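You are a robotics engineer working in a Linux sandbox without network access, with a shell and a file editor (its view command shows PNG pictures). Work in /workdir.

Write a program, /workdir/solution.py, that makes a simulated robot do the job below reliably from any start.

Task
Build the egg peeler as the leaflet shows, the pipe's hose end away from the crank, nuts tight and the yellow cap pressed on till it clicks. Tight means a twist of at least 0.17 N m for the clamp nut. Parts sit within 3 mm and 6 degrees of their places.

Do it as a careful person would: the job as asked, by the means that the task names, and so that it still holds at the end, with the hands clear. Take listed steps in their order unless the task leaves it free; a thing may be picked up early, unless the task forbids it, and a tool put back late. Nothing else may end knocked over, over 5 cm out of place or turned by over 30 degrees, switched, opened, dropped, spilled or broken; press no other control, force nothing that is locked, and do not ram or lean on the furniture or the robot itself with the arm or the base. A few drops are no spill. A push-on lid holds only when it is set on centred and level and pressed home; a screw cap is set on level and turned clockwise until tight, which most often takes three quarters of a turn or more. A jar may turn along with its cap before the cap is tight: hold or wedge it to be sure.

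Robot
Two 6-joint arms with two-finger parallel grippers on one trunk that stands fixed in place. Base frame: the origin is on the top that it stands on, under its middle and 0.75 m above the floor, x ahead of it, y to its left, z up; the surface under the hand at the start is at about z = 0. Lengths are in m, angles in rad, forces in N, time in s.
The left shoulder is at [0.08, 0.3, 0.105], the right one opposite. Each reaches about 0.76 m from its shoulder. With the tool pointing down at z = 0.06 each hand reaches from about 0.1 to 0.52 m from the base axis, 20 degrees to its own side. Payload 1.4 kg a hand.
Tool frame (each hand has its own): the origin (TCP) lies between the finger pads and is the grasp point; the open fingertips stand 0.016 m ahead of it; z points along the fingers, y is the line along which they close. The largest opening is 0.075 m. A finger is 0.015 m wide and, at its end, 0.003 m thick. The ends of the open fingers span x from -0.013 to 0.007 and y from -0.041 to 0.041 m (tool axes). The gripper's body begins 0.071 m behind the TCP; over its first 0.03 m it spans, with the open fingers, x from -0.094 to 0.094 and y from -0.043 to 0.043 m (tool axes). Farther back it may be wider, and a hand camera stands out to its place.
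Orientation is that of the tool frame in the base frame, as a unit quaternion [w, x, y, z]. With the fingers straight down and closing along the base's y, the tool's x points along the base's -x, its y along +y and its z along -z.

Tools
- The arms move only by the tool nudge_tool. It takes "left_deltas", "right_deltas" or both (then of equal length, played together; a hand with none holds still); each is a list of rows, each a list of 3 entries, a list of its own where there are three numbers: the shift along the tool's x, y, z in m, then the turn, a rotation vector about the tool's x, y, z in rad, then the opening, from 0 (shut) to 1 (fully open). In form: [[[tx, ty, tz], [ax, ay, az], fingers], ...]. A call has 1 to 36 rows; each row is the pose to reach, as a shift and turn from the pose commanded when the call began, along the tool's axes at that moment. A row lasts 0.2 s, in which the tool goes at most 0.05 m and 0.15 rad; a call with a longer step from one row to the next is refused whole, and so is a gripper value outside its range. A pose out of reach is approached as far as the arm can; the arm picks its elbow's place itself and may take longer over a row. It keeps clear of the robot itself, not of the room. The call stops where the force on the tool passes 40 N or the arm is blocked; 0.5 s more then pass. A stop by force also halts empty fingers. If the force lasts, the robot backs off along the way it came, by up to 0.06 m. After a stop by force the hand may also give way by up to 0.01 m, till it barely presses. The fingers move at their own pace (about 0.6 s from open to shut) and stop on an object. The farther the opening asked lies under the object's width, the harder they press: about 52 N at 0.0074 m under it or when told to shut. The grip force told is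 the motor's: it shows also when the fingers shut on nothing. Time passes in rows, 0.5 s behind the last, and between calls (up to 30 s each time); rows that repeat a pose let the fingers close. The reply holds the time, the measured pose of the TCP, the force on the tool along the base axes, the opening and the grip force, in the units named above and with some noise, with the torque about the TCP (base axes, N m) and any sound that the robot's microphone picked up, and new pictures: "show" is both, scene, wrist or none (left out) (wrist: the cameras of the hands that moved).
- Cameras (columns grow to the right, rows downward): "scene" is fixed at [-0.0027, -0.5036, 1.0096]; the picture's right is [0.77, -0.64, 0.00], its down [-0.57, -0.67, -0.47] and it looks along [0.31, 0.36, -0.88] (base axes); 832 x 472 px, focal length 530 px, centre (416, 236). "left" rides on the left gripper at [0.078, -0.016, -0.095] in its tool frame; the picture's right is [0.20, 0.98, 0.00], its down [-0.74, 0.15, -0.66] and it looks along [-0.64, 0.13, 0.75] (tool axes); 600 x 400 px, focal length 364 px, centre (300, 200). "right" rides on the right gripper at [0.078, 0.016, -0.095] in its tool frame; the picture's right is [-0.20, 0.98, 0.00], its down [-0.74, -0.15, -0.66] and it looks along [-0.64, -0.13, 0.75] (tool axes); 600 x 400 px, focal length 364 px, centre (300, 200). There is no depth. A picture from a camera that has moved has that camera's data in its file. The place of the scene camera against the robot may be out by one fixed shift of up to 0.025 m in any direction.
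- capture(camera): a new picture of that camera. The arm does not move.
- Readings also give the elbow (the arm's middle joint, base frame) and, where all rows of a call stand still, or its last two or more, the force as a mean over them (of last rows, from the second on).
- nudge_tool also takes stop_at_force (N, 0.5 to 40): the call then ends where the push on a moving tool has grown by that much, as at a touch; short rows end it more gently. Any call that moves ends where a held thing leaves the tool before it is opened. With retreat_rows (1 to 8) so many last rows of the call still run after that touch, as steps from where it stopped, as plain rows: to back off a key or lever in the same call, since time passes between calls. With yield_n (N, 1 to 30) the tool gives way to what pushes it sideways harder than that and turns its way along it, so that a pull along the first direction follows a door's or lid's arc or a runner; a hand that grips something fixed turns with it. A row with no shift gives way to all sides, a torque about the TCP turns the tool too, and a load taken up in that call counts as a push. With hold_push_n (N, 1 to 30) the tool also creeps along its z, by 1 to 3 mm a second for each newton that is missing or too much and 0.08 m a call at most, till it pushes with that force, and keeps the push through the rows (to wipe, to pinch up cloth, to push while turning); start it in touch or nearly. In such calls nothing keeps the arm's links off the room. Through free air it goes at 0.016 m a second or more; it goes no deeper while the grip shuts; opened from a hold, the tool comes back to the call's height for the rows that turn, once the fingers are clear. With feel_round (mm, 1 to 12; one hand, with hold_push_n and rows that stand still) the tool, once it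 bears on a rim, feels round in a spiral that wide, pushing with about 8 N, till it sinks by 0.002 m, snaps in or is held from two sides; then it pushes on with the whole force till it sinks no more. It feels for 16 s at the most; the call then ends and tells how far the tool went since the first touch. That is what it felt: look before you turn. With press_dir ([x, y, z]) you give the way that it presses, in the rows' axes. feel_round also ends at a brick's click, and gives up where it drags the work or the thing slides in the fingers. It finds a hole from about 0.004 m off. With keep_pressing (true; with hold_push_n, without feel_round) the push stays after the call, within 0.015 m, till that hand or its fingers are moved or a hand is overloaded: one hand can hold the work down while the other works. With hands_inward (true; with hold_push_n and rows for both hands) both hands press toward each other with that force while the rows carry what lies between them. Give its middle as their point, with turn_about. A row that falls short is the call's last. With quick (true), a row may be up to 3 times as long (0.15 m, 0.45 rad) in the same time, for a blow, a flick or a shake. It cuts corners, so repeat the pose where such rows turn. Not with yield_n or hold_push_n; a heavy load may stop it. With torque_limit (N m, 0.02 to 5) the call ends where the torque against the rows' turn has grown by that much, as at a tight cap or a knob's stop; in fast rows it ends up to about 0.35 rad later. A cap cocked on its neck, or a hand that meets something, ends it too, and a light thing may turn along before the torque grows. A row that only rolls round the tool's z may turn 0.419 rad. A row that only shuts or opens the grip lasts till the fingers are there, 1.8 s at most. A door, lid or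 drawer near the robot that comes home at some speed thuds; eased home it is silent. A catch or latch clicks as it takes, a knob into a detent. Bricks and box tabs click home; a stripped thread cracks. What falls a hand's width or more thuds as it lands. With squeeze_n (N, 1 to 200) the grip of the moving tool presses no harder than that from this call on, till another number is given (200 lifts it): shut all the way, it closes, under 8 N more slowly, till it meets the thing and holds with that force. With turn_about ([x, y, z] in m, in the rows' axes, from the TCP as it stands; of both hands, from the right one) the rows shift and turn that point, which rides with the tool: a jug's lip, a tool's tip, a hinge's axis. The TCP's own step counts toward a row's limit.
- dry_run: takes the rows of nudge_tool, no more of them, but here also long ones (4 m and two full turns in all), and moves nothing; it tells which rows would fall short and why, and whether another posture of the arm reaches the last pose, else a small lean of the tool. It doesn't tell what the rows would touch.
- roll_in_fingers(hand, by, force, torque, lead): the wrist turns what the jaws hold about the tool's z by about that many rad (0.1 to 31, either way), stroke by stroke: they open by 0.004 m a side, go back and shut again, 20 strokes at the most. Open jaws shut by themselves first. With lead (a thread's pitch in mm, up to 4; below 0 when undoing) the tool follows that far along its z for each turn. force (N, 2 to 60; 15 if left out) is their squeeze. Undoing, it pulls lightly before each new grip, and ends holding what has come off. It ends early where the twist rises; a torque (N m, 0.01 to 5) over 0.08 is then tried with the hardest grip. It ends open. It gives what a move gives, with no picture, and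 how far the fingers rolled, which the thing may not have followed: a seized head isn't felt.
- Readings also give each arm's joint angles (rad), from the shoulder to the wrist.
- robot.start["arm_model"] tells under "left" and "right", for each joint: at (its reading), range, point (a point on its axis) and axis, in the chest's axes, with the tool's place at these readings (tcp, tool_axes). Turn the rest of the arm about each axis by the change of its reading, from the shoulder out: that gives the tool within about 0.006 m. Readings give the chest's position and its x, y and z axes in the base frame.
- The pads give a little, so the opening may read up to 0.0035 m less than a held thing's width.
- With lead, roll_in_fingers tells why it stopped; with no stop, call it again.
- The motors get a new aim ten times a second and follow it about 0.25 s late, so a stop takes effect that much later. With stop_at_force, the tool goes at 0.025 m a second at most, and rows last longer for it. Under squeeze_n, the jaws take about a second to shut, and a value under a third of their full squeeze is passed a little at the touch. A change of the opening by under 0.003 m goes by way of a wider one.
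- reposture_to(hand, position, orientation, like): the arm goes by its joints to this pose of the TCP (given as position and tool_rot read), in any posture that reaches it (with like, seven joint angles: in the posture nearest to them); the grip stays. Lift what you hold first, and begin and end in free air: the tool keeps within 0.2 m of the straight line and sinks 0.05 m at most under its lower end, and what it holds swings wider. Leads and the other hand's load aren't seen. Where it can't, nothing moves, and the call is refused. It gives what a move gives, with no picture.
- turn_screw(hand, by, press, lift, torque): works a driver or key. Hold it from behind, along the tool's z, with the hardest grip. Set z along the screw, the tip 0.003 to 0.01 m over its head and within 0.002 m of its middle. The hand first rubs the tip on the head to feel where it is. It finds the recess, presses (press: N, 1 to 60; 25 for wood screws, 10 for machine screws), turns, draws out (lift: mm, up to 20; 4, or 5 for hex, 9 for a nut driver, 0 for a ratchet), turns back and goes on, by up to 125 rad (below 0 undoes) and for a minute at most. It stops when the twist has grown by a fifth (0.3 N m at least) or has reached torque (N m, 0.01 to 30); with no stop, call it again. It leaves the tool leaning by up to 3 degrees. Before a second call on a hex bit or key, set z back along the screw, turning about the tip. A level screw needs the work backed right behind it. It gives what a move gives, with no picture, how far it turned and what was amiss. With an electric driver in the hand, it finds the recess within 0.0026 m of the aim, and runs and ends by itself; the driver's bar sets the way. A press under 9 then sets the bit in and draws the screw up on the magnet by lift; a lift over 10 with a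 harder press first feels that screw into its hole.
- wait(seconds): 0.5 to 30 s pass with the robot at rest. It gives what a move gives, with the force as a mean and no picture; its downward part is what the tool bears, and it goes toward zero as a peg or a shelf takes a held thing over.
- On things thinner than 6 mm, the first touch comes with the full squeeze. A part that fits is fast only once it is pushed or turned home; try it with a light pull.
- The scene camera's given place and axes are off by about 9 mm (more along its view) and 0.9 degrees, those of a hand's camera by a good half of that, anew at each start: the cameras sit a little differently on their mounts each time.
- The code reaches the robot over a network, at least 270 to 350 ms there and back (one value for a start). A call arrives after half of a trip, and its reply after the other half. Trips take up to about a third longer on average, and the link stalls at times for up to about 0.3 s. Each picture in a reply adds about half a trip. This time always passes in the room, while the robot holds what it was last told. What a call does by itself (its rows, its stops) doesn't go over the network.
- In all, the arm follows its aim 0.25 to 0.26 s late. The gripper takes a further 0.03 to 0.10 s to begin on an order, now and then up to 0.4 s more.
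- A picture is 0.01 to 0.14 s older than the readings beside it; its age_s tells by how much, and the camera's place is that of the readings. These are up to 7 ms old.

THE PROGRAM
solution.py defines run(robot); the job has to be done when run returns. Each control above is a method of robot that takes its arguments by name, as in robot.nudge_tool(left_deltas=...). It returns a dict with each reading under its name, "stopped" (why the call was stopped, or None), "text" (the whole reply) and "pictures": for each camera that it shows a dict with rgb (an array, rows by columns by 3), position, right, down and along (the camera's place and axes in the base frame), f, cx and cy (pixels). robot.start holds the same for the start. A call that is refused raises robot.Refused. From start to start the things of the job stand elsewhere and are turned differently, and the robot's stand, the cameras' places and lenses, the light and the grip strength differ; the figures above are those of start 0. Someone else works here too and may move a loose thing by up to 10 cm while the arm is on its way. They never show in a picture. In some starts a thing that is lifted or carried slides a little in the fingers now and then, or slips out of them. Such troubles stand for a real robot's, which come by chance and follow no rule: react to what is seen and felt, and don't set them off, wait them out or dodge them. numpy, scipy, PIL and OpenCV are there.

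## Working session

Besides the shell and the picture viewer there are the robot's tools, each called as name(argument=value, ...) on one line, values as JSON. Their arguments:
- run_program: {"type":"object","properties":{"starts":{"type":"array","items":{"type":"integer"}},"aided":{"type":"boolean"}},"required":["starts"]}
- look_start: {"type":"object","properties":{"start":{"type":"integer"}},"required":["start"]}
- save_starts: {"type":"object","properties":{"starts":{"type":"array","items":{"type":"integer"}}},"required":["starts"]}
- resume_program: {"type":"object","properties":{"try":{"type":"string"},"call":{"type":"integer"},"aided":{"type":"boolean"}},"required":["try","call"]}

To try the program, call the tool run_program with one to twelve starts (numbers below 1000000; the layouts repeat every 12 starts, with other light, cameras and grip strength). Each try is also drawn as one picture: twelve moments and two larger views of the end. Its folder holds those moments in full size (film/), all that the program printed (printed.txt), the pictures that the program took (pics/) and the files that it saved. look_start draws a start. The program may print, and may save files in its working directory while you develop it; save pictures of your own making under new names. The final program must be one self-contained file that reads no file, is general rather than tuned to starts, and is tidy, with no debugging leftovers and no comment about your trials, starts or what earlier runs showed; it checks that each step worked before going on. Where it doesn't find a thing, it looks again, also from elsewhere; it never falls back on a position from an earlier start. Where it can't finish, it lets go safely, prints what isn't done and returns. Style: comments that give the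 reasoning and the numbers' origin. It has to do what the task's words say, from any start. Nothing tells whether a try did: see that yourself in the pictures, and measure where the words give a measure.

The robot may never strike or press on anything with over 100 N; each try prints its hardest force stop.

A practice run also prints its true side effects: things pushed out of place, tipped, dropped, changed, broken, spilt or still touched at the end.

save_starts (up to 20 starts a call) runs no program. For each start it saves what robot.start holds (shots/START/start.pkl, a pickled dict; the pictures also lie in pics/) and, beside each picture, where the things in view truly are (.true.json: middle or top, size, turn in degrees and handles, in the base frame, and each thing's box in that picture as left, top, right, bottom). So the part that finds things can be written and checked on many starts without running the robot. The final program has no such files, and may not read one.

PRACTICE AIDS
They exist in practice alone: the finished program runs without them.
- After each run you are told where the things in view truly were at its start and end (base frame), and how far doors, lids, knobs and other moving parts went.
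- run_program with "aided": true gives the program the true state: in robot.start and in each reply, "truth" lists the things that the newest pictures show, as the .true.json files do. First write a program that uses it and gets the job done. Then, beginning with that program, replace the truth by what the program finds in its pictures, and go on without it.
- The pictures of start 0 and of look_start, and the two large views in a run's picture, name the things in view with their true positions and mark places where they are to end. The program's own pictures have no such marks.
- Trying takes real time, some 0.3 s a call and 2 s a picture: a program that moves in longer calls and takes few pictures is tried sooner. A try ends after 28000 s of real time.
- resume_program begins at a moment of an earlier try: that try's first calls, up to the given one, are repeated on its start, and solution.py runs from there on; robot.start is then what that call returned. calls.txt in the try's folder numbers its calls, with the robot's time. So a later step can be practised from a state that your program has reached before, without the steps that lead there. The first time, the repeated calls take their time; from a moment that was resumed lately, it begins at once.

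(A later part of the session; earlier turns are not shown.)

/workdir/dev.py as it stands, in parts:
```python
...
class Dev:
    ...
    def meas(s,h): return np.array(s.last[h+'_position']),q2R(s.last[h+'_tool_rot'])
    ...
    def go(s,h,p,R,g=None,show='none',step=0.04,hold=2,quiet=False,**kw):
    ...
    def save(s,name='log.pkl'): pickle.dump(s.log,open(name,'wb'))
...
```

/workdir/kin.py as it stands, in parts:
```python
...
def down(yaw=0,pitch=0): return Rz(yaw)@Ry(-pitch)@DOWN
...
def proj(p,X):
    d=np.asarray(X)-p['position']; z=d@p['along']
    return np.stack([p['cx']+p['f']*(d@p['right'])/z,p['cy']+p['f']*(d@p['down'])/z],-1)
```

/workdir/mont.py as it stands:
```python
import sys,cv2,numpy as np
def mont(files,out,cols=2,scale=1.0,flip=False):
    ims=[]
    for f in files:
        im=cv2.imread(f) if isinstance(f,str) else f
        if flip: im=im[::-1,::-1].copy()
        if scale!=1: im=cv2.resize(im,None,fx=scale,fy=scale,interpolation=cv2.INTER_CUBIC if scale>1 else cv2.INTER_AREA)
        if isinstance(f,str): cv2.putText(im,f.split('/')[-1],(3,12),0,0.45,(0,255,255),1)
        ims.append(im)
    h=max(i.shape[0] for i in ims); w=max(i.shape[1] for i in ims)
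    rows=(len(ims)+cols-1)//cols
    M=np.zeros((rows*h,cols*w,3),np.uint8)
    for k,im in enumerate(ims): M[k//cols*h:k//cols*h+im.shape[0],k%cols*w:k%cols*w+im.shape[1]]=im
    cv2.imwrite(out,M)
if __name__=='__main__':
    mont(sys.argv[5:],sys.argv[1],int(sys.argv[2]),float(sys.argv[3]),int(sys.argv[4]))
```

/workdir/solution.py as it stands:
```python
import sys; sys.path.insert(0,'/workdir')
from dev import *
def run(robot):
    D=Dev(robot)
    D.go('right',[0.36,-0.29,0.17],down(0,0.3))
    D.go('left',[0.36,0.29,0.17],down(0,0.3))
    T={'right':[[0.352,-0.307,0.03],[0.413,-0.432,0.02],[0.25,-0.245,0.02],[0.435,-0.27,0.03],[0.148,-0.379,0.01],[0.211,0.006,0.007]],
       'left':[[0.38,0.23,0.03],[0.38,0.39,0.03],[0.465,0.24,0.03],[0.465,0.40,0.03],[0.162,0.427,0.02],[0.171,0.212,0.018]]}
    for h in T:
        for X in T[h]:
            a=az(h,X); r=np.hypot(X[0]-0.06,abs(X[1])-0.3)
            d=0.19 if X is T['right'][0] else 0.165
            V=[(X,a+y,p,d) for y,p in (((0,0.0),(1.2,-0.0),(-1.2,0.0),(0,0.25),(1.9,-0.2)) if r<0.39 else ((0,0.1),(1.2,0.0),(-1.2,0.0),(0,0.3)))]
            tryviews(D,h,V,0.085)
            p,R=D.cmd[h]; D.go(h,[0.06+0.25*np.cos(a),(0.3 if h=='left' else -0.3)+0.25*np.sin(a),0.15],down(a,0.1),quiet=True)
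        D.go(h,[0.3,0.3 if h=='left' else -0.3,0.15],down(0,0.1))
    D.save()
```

run_program(starts=[1], aided=true)

```text
start 1: the program ran to its end; ended at 56 s after 21 calls; force stops 0; side effects: none; picture: runs/006_start1/film.png
truly, at the start (base frame, m): peeler frame middle [0.33, -0.005, 0.053], turned -90.0 degrees; shell pan middle [0.162, 0.427, 0.018], turned 47.0 degrees; bearing block middle [0.171, 0.212, 0.018], turned -123.0 degrees; bearing block middle [0.449, 0.077, 0.013], turned 178.0 degrees; drive roller middle [0.353, 0.309, 0.026], turned -88.0 degrees; idle roller middle [0.408, 0.322, 0.026], turned -88.0 degrees; spray pipe middle [0.465, 0.318, 0.028], turned -88.0 degrees; bearing clamp middle [0.352, -0.307, 0.04], turned 117.0 degrees; side guard middle [0.435, -0.27, 0.031], turned -90.0 degrees; bearing clamp middle [0.09, -0.423, 0.032], turned 176.0 degrees; side guard middle [0.49, -0.27, 0.031], turned -90.0 degrees; spacer middle [0.25, -0.245, 0.021], turned 12.0 degrees; crank wheel middle [0.413, -0.432, 0.028], turned 55.0 degrees; clamp nut middle [0.09, 0.031, 0.007], turned 93.0 degrees; clamp nut middle [0.211, 0.006, 0.007], turned -21.0 degrees; spindle cap middle [0.148, -0.379, 0.008], turned 147.0 degrees
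truly, at the end (base frame, m): peeler frame middle [0.33, -0.005, 0.053], turned -90.0 degrees; shell pan middle [0.162, 0.427, 0.018], turned 47.0 degrees; bearing block middle [0.171, 0.212, 0.018], turned -123.0 degrees; bearing block middle [0.449, 0.077, 0.013], turned 178.0 degrees; drive roller middle [0.353, 0.309, 0.026], turned -88.0 degrees; idle roller middle [0.408, 0.322, 0.026], turned -88.0 degrees; spray pipe middle [0.465, 0.318, 0.028], turned -88.0 degrees; bearing clamp middle [0.352, -0.307, 0.04], turned 117.0 degrees; side guard middle [0.435, -0.27, 0.031], turned -90.0 degrees; bearing clamp middle [0.09, -0.423, 0.032], turned 176.0 degrees; side guard middle [0.49, -0.27, 0.031], turned -90.0 degrees; spacer middle [0.25, -0.245, 0.021], turned 12.0 degrees; crank wheel middle [0.413, -0.432, 0.028], turned 55.0 degrees; clamp nut middle [0.442, -0.083, 0.007], turned 15.0 degrees; clamp nut middle [0.15, -0.233, 0.007], turned -126.0 degrees; spindle cap middle [0.148, -0.379, 0.008], turned 147.0 degrees
go right [ 0.36 -0.29  0.17] err [ 0.5 -0.6 -0.9] [0.06 0.05 0.36] F [0.8, -1.0, 0.6] gap 0.0751  []
go left [0.36 0.29 0.17] err [-0.8  0.4  0.1] [ 0.05  0.28 -0.34] F [0.4, 0.3, 1.0] gap 0.075  []
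low [ 0.418  -0.4353  0.0718]
low [ 0.4179 -0.4285  0.0718]
low [ 0.4117 -0.4379  0.0718]
low [ 0.4059 -0.4308  0.0717]
low [ 0.4148 -0.416   0.0696]
low [ 0.256  -0.2446  0.0718]
low [ 0.2519 -0.2393  0.0718]
low [ 0.2525 -0.2505  0.0718]
low [ 0.2435 -0.2483  0.0717]
low [ 0.2419 -0.2311  0.0696]
low [ 0.441  -0.2709  0.0818]
low [ 0.438  -0.2647  0.0818]
low [ 0.4364 -0.2759  0.0818]
low [ 0.428  -0.2719  0.0817]
low [ 0.4298 -0.2547  0.0796]
low [ 0.1515 -0.3839  0.0618]
low [ 0.1539 -0.3775  0.0618]
low [ 0.1447 -0.384   0.0618]
low [ 0.1418 -0.3752  0.0617]
low [ 0.1555 -0.3647  0.0596]
low [0.2148 0.0107 0.0588]
low [0.208  0.0112 0.0588]
low [0.2168 0.0041 0.0588]
low [ 0.2091 -0.001   0.0587]
low [0.1952 0.0094 0.0566]
go right [ 0.3  -0.3   0.15] err [-1.9 -0.3  0.7] [-0.46 -0.12 -0.02] F [0.2, 0.7, 0.2] gap 0.0751  []
low [0.386  0.2301 0.0818]
low [0.3821 0.2356 0.0818]
low [0.3822 0.2244 0.0818]
low [0.3733 0.2328 0.0817]
low [0.3768 0.2458 0.0796]
low [0.3853 0.3929 0.0818]
low [0.3792 0.396  0.0818]
low [0.3846 0.3861 0.0818]
low [0.3728 0.3894 0.0817]
low [0.3698 0.4025 0.0796]
low [0.4659 0.2412 0.0822]
low [0.4668 0.2458 0.0818]
low [0.4676 0.2346 0.0818]
low [0.4556 0.2427 0.0813]
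low [0.4653 0.4015 0.0822]
low [0.4644 0.406  0.0818]
low [0.4695 0.396  0.0818]
low [0.4553 0.399  0.0813]
low [0.1646 0.4324 0.0718]
low [0.1579 0.4314 0.0718]
low [0.168  0.4265 0.0718]
low [0.1565 0.4223 0.0717]
low [0.1464 0.4312 0.0696]
low [0.1764 0.2094 0.0698]
low [0.1754 0.2161 0.0698]
low [0.1705 0.206  0.0698]
low [0.1663 0.2175 0.0697]
low [0.1751 0.2276 0.0676]
go left [0.3  0.3  0.15] err [-0.1 -0.2 -0.8] [ 0.11 -0.    0.01] F [0.0, -0.2, -1.5] gap 0.075  []
```

```bash
cd /workdir; sed -i 's/tryviews(D,h,V,0.085)/tryviews(D,h,V,0.05)/; s/d=0.19 if X is T\[.right.\]\[0\] else 0.165/d=0.19 if X is T["right"][0] else 0.172/' solution.py
```

```text
(no output)
```

run_program(starts=[1], aided=true)

```text
start 1: the program ran to its end; ended at 242 s after 74 calls; force stops 0; side effects: none; picture: runs/007_start1/film.png
truly, at the start (base frame, m): peeler frame middle [0.33, -0.005, 0.053], turned -90.0 degrees; shell pan middle [0.162, 0.427, 0.018], turned 47.0 degrees; bearing block middle [0.171, 0.212, 0.018], turned -123.0 degrees; bearing block middle [0.449, 0.077, 0.013], turned 178.0 degrees; drive roller middle [0.353, 0.309, 0.026], turned -88.0 degrees; idle roller middle [0.408, 0.322, 0.026], turned -88.0 degrees; spray pipe middle [0.465, 0.318, 0.028], turned -88.0 degrees; bearing clamp middle [0.352, -0.307, 0.04], turned 117.0 degrees; side guard middle [0.435, -0.27, 0.031], turned -90.0 degrees; bearing clamp middle [0.09, -0.423, 0.032], turned 176.0 degrees; side guard middle [0.49, -0.27, 0.031], turned -90.0 degrees; spacer middle [0.25, -0.245, 0.021], turned 12.0 degrees; crank wheel middle [0.413, -0.432, 0.028], turned 55.0 degrees; clamp nut middle [0.09, 0.031, 0.007], turned 93.0 degrees; clamp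 nut middle [0.211, 0.006, 0.007], turned -21.0 degrees; spindle cap middle [0.148, -0.379, 0.008], turned 147.0 degrees
truly, at the end (base frame, m): peeler frame middle [0.33, -0.005, 0.053], turned -90.0 degrees; shell pan middle [0.162, 0.427, 0.018], turned 47.0 degrees; bearing block middle [0.171, 0.212, 0.018], turned -123.0 degrees; bearing block middle [0.449, 0.077, 0.013], turned 178.0 degrees; drive roller middle [0.353, 0.309, 0.026], turned -88.0 degrees; idle roller middle [0.408, 0.322, 0.026], turned -88.0 degrees; spray pipe middle [0.465, 0.318, 0.028], turned -88.0 degrees; bearing clamp middle [0.352, -0.307, 0.04], turned 117.0 degrees; side guard middle [0.435, -0.27, 0.031], turned -90.0 degrees; bearing clamp middle [0.09, -0.423, 0.032], turned 176.0 degrees; side guard middle [0.49, -0.27, 0.031], turned -90.0 degrees; spacer middle [0.25, -0.245, 0.021], turned 12.0 degrees; crank wheel middle [0.413, -0.432, 0.028], turned 55.0 degrees; clamp nut middle [0.442, -0.083, 0.007], turned 15.0 degrees; clamp nut middle [0.15, -0.233, 0.007], turned -126.0 degrees; clamp nut middle [0.211, 0.006, 0.007], turned -21.0 degrees
4 rad)
right_position: [0.2966, -0.2974, 0.1465]
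right_tool_rot: [0.046, -0.012, 0.999, -0.005]
right_contact_force: [0.8, 0.1, 0.0]
right_wrist_torque: [0.01, 0.01, -0.02]
right_finger_gap: 0.0751
right_gripper_force: 0.1
right_joint angles: [0.019, -0.051, 0.0, 1.777, 1.323, 1.583, -0.005]
right_elbow: [0.0643, -0.2995, 0.3668]
left joints allow a turn about the tool's z of: [1.571, 0.0]
chest position: [0.0, 0.0001, 0.1049]
chest axes: [[1.0, 0.0, 0.0], [0.0, 1.0, 0.0], [0.0, 0.0, 1.0]]
t: 236.2
left_position: [0.1679, 0.215, 0.0754]
left_tool_rot: [0.062, 0.592, 0.803, -0.019]
left_contact_force: [-1.2, 1.4, -0.9]
left_wrist_torque: [-0.03, 0.02, -0.03]
left_finger_gap: 0.075
left_gripper_force: 0.0
left_joint angles: [0.792, -0.504, 0.0, 2.382, 1.134, 1.555, -0.475]
left_elbow: [-0.0166, 0.3771, 0.336]
left hand out of reach, approached as far as the arm can: row 5 (row 5: the arm would meet the robot's body; short by 0.001 m and 0.07 rad)
right_position: [0.2966, -0.2973, 0.1465]
right_tool_rot: [0.046, -0.012, 0.999, -0.005]
right_contact_force: [0.0, 0.5, 0.1]
right_wrist_torque: [-0.04, 0.0, 0.01]
right_finger_gap: 0.0751
right_gripper_force: 0.2
right_joint angles: [0.019, -0.051, 0.0, 1.777, 1.323, 1.583, -0.005]
right_elbow: [0.0643, -0.2995, 0.3668]
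left joints allow a turn about the tool's z of: [1.047, 0.0]
chest position: [0.0, 0.0001, 0.1049]
chest axes: [[1.0, 0.0, 0.0], [0.0, 1.0, 0.0], [0.0, 0.0, 1.0]]
t: 237.4
left_position: [0.1677, 0.215, 0.0754]
left_tool_rot: [0.062, 0.589, 0.805, -0.019]
left_contact_force: [0.8, 0.1, 0.4]
left_wrist_torque: [-0.02, -0.04, -0.01]
left_finger_gap: 0.075
left_gripper_force: 0.2
left_joint angles: [0.791, -0.504, 0.0, 2.384, 1.134, 1.553, -0.469]
left_elbow: [-0.0166, 0.3771, 0.336]
left hand out of reach, approached as far as the arm can: row 1 (row 1: the arm would meet the robot's body; short by 0.001 m and 0.14 rad)
right_position: [0.2966, -0.2974, 0.1465]
right_tool_rot: [0.046, -0.012, 0.999, -0.005]
right_contact_force: [-0.7, -1.2, -0.1]
right_wrist_torque: [-0.01, 0.01, 0.02]
right_finger_gap: 0.0751
right_gripper_force: 0.1
right_joint angles: [0.019, -0.051, 0.0, 1.777, 1.323, 1.583, -0.005]
right_elbow: [0.0643, -0.2995, 0.3668]
left joints allow a turn about the tool's z of: [1.047, 0.0]
chest position: [0.0, 0.0001, 0.1049]
chest axes: [[1.0, 0.0, 0.0], [0.0, 1.0, 0.0], [0.0, 0.0, 1.0]]
go left [0.3  0.3  0.15] err [-0.4  1.7  0.6] [-0.13 -0.12  0.22] F [0.5, -0.6, -0.7] gap 0.075  []
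```

```bash
cd /workdir; grep -h "out of reach" runs/007_start1/printed.txt | grep -v '^go' | cut -c1-170 | sort | uniq -c; cat > crops.py <<'EOF'
import pickle,cv2,numpy as np,sys
from kin import *
from mont import mont
def crops(run,X,w,h,s,hand=None,dmax=0.23,gam=0.75):
    out=[]
    for i,r in enumerate(pickle.load(open(f'runs/{run}/log.pkl','rb'))):
        for c,p in r['pictures'].items():
            if c=='scene': continue
            d=np.array(X)-p['position']
            if d@p['along']<0.05 or np.linalg.norm(d)>dmax: continue
            u,v=proj(p,X)
            if not(200<u<400 and 40<v<190): continue
            im=cv2.getRectSubPix(np.ascontiguousarray(p['rgb'][:,:,::-1]),(w,h),(float(u),float(v)))[::-1,::-1]
            im=np.clip(255*(im/255.)**gam,0,255).astype(np.uint8)
            im=cv2.resize(im,None,fx=s,fy=s,interpolation=cv2.INTER_CUBIC); cv2.putText(im,str(i),(3,14),0,0.5,(0,255,255),1); out.append(im)
    return out
EOF
python3 -c "
from crops import *
R='007_start1'
a=crops(R,[0.352,-0.307,0.03],300,210,1.6)[:4]+crops(R,[0.171,0.212,0.018],300,210,1.6)[:4]+crops(R,[0.413,-0.432,0.02],300,210,1.6)[:2]+crops(R,[0.162,0.427,0.02],360,252,4/3)[:2]
mont(a,'v/a.png',4)
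a=crops(R,[0.38,0.23,0.03],300,210,1.6)[:3]+crops(R,[0.38,0.39,0.03],300,210,1.6)[:1]+crops(R,[0.465,0.24,0.03],240,168,2)[:2]+crops(R,[0.465,0.40,0.03],240,168,2)[:2]+crops(R,[0.435,-0.27,0.03],360,252,4/3)[:1]+crops(R,[0.25,-0.245,0.02],150,105,3.2)[:1]+crops(R,[0.148,-0.379,0.01],150,105,3.2)[:1]+crops(R,[0.211,0.006,0.007],150,105,3.2)[:1]
mont(a,'v/b.png',4)
"
```

```text
      2 left hand out of reach, approached as far as the arm can: row 1 (row 1: the arm would meet the robot's body; short by 0.001 m and 0.14 rad)
      1 left hand out of reach, approached as far as the arm can: row 5 (row 5: the arm would meet the robot's body; short by 0.001 m and 0.07 rad)
      1 left hand out of reach, approached as far as the arm can: row 7 (row 7: the arm would meet the robot's body; short by 0.002 m and 0.14 rad)
      1 right hand out of reach, approached as far as the arm can: row 1 (row 1: the arm would meet the robot's body; short by 0.001 m and 0.14 rad)
      1 right hand out of reach, approached as far as the arm can: row 1 (row 1: the arm would meet the robot's body; short by 0.002 m and 0.14 rad)
      1 right hand out of reach, approached as far as the arm can: row 10 (row 10: the arm would meet the robot's body; short by 0.001 m and 0.087 rad)
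      1 right hand out of reach, approached as far as the arm can: row 6 (row 6: the arm would meet the robot's body; short by 0.02 m and 0.087 rad)
      1 right hand out of reach, approached as far as the arm can: row 7 (row 7: the arm would meet the robot's body; short by 0.001 m and 0.07 rad)
```

View /workdir/v/a.png

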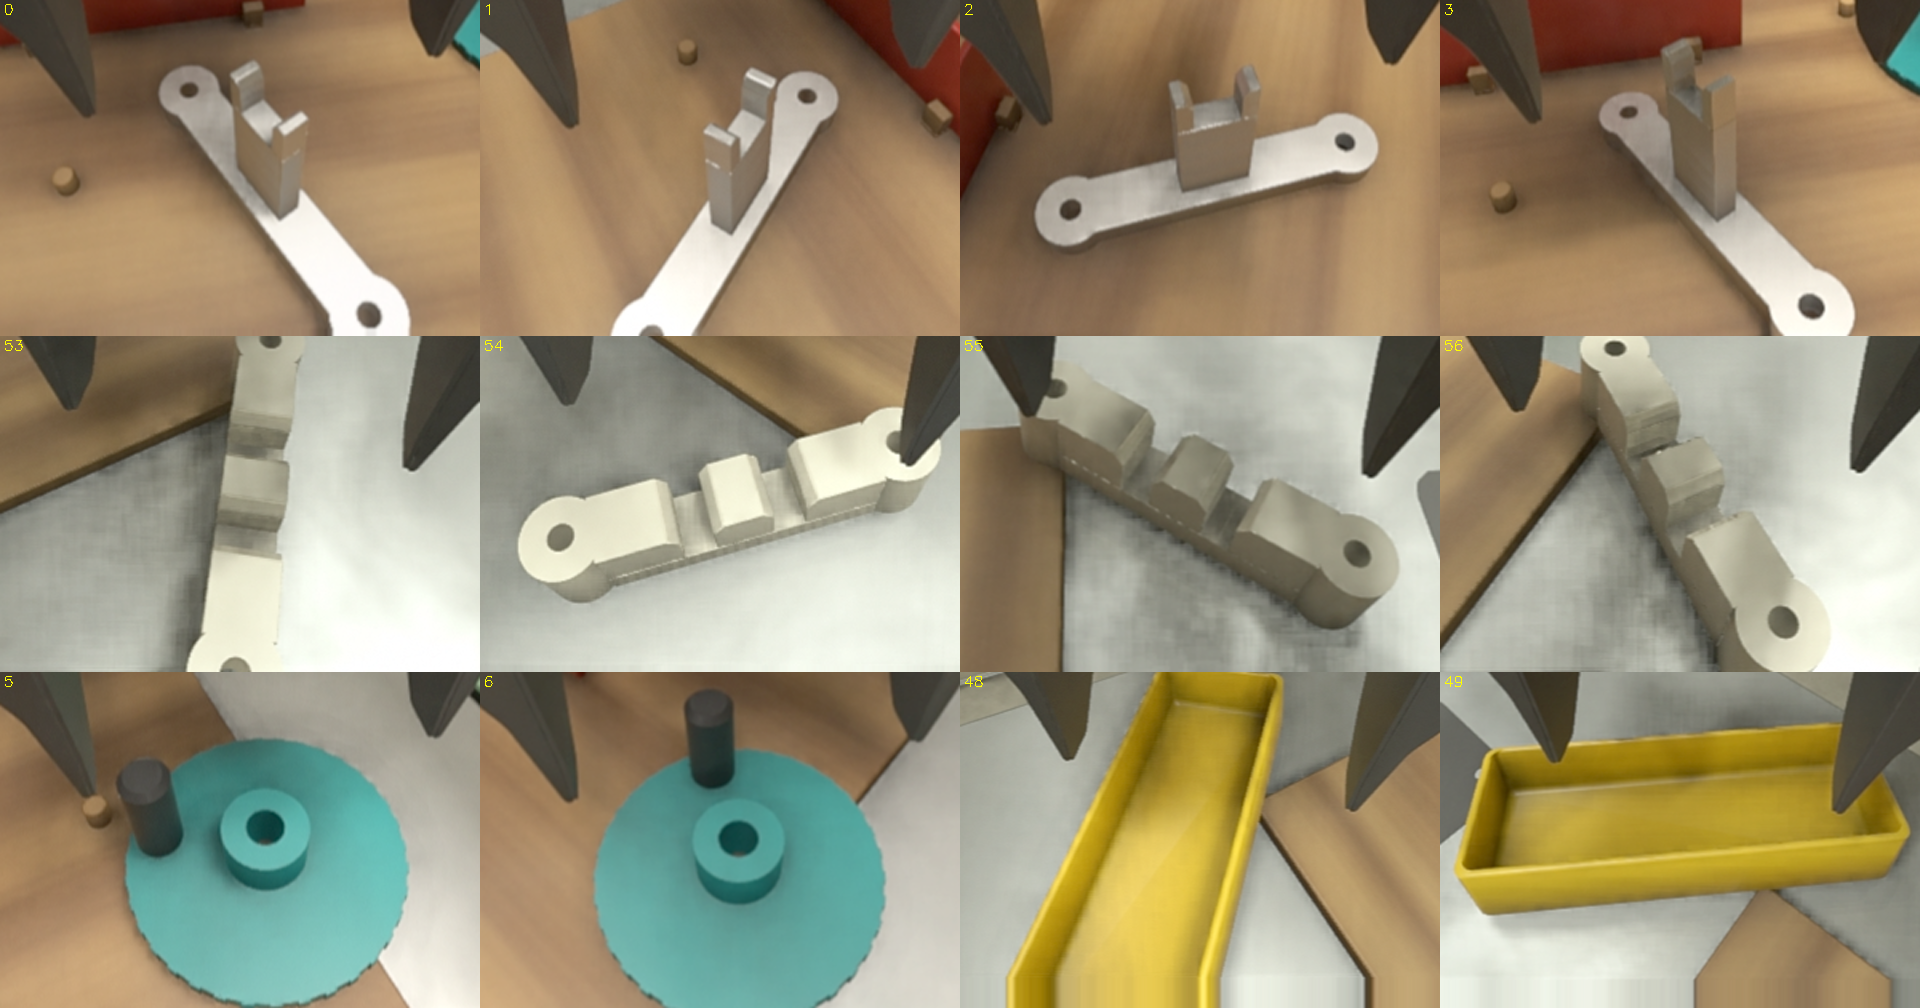

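View /workdir/v/b.png

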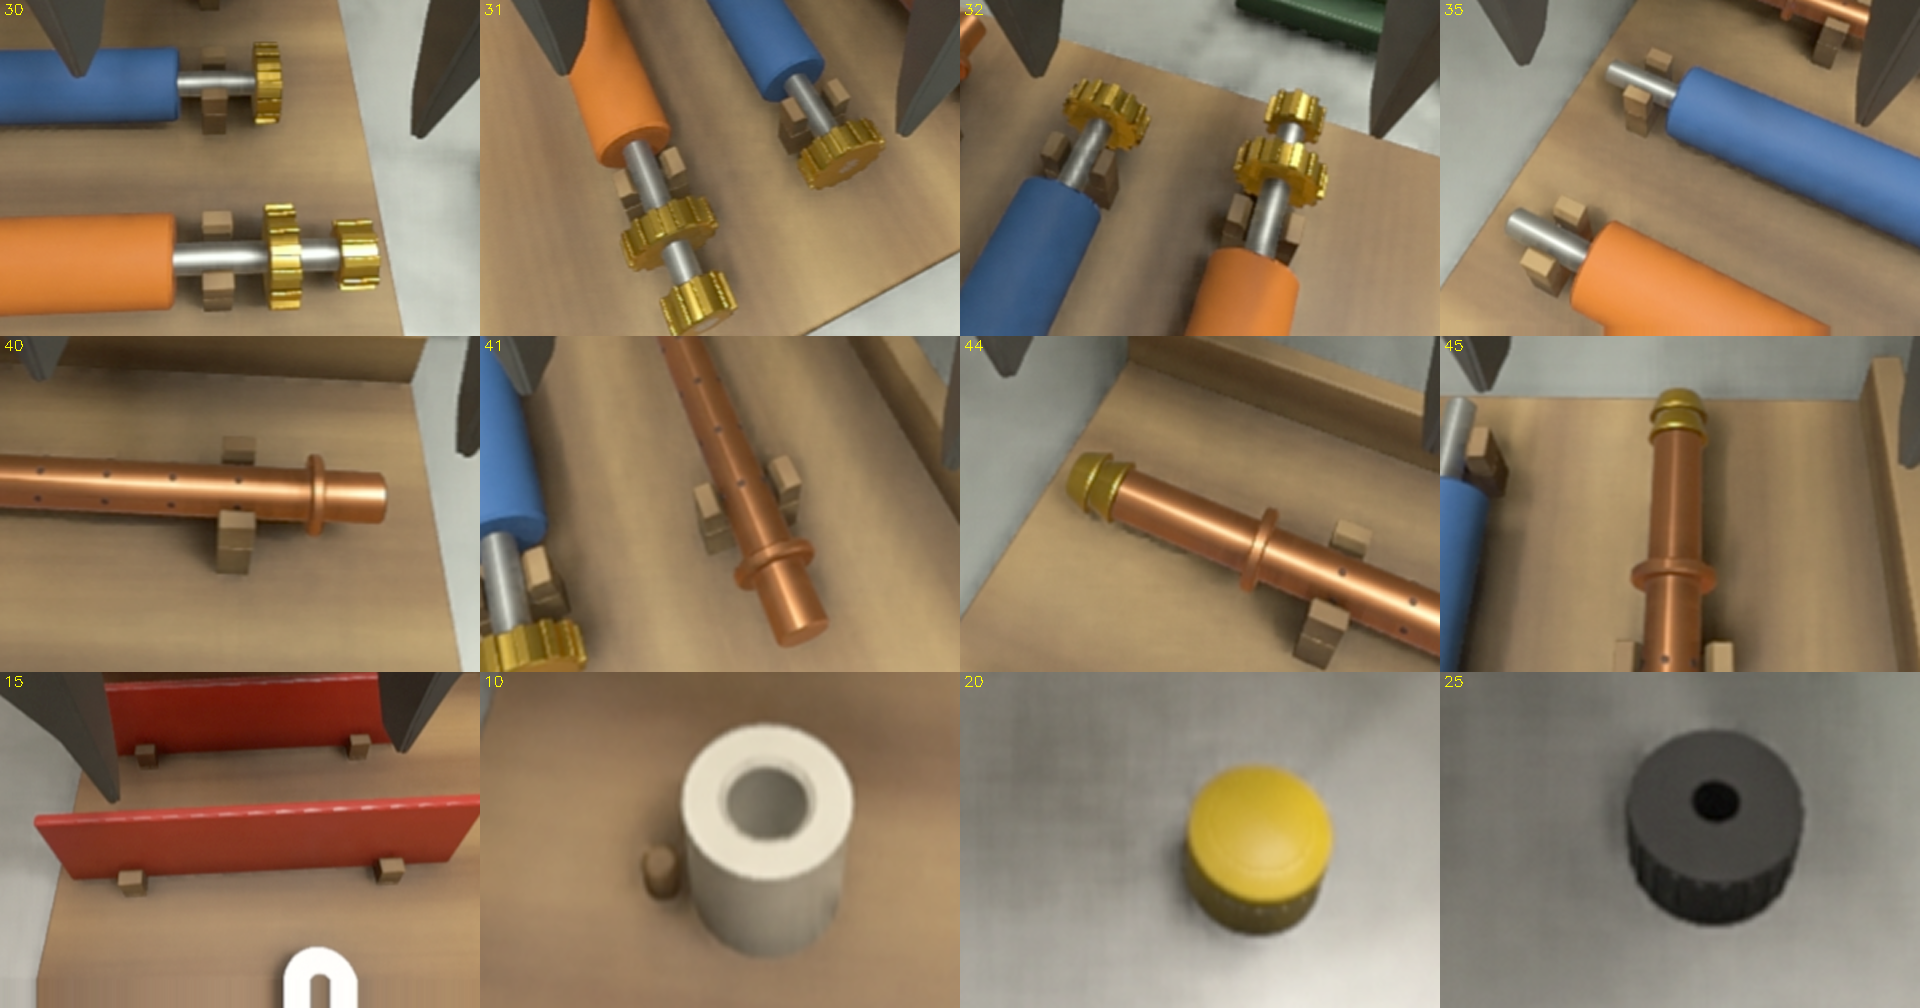

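```bash
cd /workdir; cat > solution.py <<'EOF'
import sys; sys.path.insert(0,'/workdir')
from dev import *
def run(robot):
    D=Dev(robot)
    D.go('right',[0.36,-0.29,0.2],down(0,0.5))
    D.go('left',[0.36,0.29,0.2],down(0,0.5))
    for h,sg in (('right',-1),('left',1)):
        D.go(h,[0.45,0.42*sg,0.35],down(0.3*sg,1.1))
        for g in (1,0.75,0.5,0.25,0.1,0):
            D.go(h,*D.cmd[h],g=g,hold=4,show='wrist')
        D.go(h,[0.36,0.29*sg,0.2],down(0,0.5),g=1)
    # look at the right hand from the left
    D.go('left',[0.3,0.15,0.25],down(-0.8,0.8))
    D.go('left',[0.24,0.06,0.25],down(-1.3,1.0))
    a=0.75
    for yaw in (a,a+0.8,a+1.57,a-0.8,a-1.57):
        D.go('right',[0.27,-0.12,0.165],down(yaw,0.0))
        r=D.go('left',*D.cmd['left'],show='wrist')
    D.go('left',[0.36,0.29,0.2],down(0,0.5))
    D.go('right',[0.3,-0.1,0.14],down(a,0.0))
    for ax in range(3):
        for st in (0.5,0.5,0.5,0.5,0.5,0.5,-0.5,-0.5,-0.5,-0.5,-0.5,-0.5,2,-2):
            p,R=D.cmd['right']; p=p.copy(); p[ax]+=st/1000
            r=D.go('right',p,R,quiet=True,hold=1); print(ax,st,np.round((D.meas('right')[0]-[0.3,-0.1,0.14])*1000,1),np.round((p-[0.3,-0.1,0.14])*1000,1),r['right_contact_force'],r['t'])
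    D.save()
EOF
```

```text
(no output)
```

run_program(starts=[5], aided=true)

```text
start 5: the program ran to its end; ended at 125 s after 74 calls; force stops 0; side effects: none; picture: runs/008_start5/film.png
truly, at the start (base frame, m): peeler frame middle [0.33, -0.005, 0.053], turned -90.0 degrees; shell pan middle [0.16, 0.235, 0.014], turned -97.0 degrees; bearing block middle [0.196, 0.401, 0.018], turned -127.0 degrees; bearing block middle [0.115, -0.018, 0.013], turned -24.0 degrees; drive roller middle [0.369, 0.308, 0.026], turned -90.0 degrees; idle roller middle [0.424, 0.319, 0.026], turned -90.0 degrees; spray pipe middle [0.312, 0.331, 0.018], turned 93.0 degrees; bearing clamp middle [0.469, -0.077, 0.032], turned 126.0 degrees; side guard middle [0.435, -0.27, 0.031], turned -90.0 degrees; bearing clamp middle [0.321, -0.252, 0.04], turned -168.0 degrees; side guard middle [0.49, -0.27, 0.031], turned -90.0 degrees; spacer middle [0.52, -0.26, 0.021], turned -66.0 degrees; crank wheel middle [0.414, -0.422, 0.028], turned 44.0 degrees; clamp nut middle [0.216, -0.071, 0.007], turned -114.0 degrees; clamp nut middle [0.117, -0.437, 0.007], turned -35.0 degrees; clamp nut middle [0.173, -0.108, 0.007], turned 95.0 degrees
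truly, at the end (base frame, m): peeler frame middle [0.33, -0.005, 0.053], turned -90.0 degrees; shell pan middle [0.16, 0.235, 0.014], turned -97.0 degrees; bearing block middle [0.196, 0.401, 0.018], turned -127.0 degrees; bearing block middle [0.115, -0.018, 0.013], turned -24.0 degrees; drive roller middle [0.369, 0.308, 0.026], turned -90.0 degrees; idle roller middle [0.424, 0.319, 0.026], turned -90.0 degrees; spray pipe middle [0.312, 0.331, 0.018], turned 93.0 degrees; bearing clamp middle [0.469, -0.077, 0.032], turned 126.0 degrees; side guard middle [0.435, -0.27, 0.031], turned -90.0 degrees; bearing clamp middle [0.321, -0.252, 0.04], turned -168.0 degrees; side guard middle [0.49, -0.27, 0.031], turned -90.0 degrees; spacer middle [0.52, -0.26, 0.021], turned -66.0 degrees; crank wheel middle [0.414, -0.422, 0.028], turned 44.0 degrees; clamp nut middle [0.117, -0.437, 0.007], turned -35.0 degrees; clamp nut middle [0.272, -0.483, 0.007], turned -127.0 degrees; spindle cap middle [0.187, -0.385, 0.008], turned 80.0 degrees
.3 -1.   0.4] [-0.15  0.06 -0.16] F [-0.5, -0.5, 0.5] gap 0.0752  []
0 0.5 [-0.3 -0.9  0.4] [0.5 0.  0. ] [-0.1, -1.7, -1.2] 74.8
0 0.5 [ 0.2 -0.5  0.1] [1. 0. 0.] [-0.7, -0.8, -0.4] 76.1
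0 0.5 [ 0.4 -0.4  0.4] [1.5 0.  0. ] [-0.2, -0.2, -0.5] 77.3
0 0.5 [ 1.1 -0.7  0.2] [2. 0. 0.] [0.1, -0.6, -0.1] 78.5
0 0.5 [1.5 0.2 0.9] [2.5 0.  0. ] [-0.5, -0.6, 0.4] 79.8
0 0.5 [ 2.  -0.1  0.5] [3. 0. 0.] [-1.7, -0.4, -0.7] 81.0
0 -0.5 [2.3 0.  0.1] [2.5 0.  0. ] [0.2, -0.2, -0.7] 82.2
0 -0.5 [2.3 0.  0.1] [2. 0. 0.] [0.1, 1.1, 0.6] 83.4
0 -0.5 [1.9 0.3 0.1] [1.5 0.  0. ] [0.4, -1.6, -0.1] 84.7
0 -0.5 [ 1.4  0.1 -0.1] [1. 0. 0.] [1.1, 0.2, 0.3] 85.9
0 -0.5 [ 1.4  0.1 -0.1] [0.5 0.  0. ] [0.4, 0.4, 0.2] 87.1
0 -0.5 [ 0.6 -0.2 -0.8] [0. 0. 0.] [1.5, 0.2, 0.0] 88.4
0 2 [ 1.3 -0.5 -0.4] [2. 0. 0.] [0.7, 0.2, -0.3] 89.6
0 -2 [ 0.2 -0.6 -0.9] [0. 0. 0.] [0.6, 0.0, -0.3] 90.8
1 0.5 [ 0.2 -0.6 -1. ] [0.  0.5 0. ] [0.6, -0.4, 0.9] 92.0
1 0.5 [ 0.3 -0.1 -1. ] [0. 1. 0.] [-0.1, 0.4, -0.4] 93.3
1 0.5 [-0.1  0.7 -0.5] [0.  1.5 0. ] [0.5, -0.5, 0.2] 94.5
1 0.5 [-0.2  0.8 -0.4] [0. 2. 0.] [0.0, -0.5, -0.7] 95.7
1 0.5 [-0.2  0.8 -0.4] [0.  2.5 0. ] [0.1, -0.6, -0.3] 96.9
1 0.5 [-0.2  2.1  0. ] [0. 3. 0.] [-0.7, -0.5, -0.2] 98.2
1 -0.5 [-0.1  2.1  0. ] [0.  2.5 0. ] [-0.5, -1.4, 0.4] 99.4
1 -0.5 [0.1 1.9 0. ] [0. 2. 0.] [0.1, 0.3, -1.3] 100.6
1 -0.5 [0.1 1.9 0. ] [0.  1.5 0. ] [-1.5, -1.3, 0.1] 101.9
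1 -0.5 [ 0.2  1.6 -0.2] [0. 1. 0.] [0.9, 0.2, 0.5] 103.1
1 -0.5 [ 0.2  1.3 -0.5] [0.  0.5 0. ] [-0.1, 0.3, 0.8] 104.3
1 -0.5 [ 0.2  0.7 -0.6] [0. 0. 0.] [0.0, 1.3, 1.6] 105.5
1 2 [-0.5  1.3 -0.6] [0. 2. 0.] [-0.4, -1.3, -0.6] 106.8
1 -2 [-0.2  0.4 -1.2] [0. 0. 0.] [0.0, 0.3, -0.1] 108.0
2 0.5 [-0.3  0.6 -1.2] [0.  0.  0.5] [0.2, 0.4, -0.4] 109.2
2 0.5 [-0.3  0.6 -1.2] [0. 0. 1.] [-0.1, 0.6, 0.4] 110.5
2 0.5 [-0.5  0.3 -0.7] [0.  0.  1.5] [-0.2, -0.6, 0.0] 111.7
2 0.5 [-0.1  0.5 -0.4] [0. 0. 2.] [-0.2, -0.1, -1.0] 112.9
2 0.5 [-0.4  0.6  0.9] [0.  0.  2.5] [0.8, 0.4, 0.0] 114.2
2 0.5 [-0.4  0.6  0.9] [0. 0. 3.] [0.0, -0.3, -0.6] 115.4
2 -0.5 [-0.4  0.6  0.9] [0.  0.  2.5] [0.9, 0.7, -0.7] 116.6
2 -0.5 [-0.2  0.5  0.9] [0. 0. 2.] [0.1, -0.9, 0.0] 117.8
2 -0.5 [-0.1  0.8  0.6] [0.  0.  1.5] [0.5, 0.4, 0.1] 119.0
2 -0.5 [-0.1  0.8  0.6] [0. 0. 1.] [0.4, 1.6, 1.0] 120.3
2 -0.5 [-0.1  0.8  0.6] [0.  0.  0.5] [0.8, 0.9, 0.3] 121.5
2 -0.5 [-0.5  0.2 -1.2] [0. 0. 0.] [0.1, 0.5, -0.5] 122.7
2 2 [-0.2  0.3  0. ] [0. 0. 2.] [-0.8, -1.3, -0.7] 124.0
2 -2 [0.  0.7 0. ] [0. 0. 0.] [0.7, 0.1, 0.1] 125.2
```

```bash
cd /workdir; grep -i -c unreach runs/008_start5/printed.txt; F=$(ls runs/008_start5/pics/*.png | grep -v 000_); echo $F | wc -w; python3 - <<'EOF'
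import glob,cv2,numpy as np
from mont import mont
F=sorted(f for f in glob.glob('runs/008_start5/pics/*.png') if '000_' not in f)
ims=[np.clip(255*(cv2.imread(F[i])/255.)**0.6,0,255).astype(np.uint8) for i in (0,2,5,6,11,12,13,14,15) if i<len(F)]
mont(ims,'v/a.png',3,1.0,1)
EOF
```

```text
0
17
```

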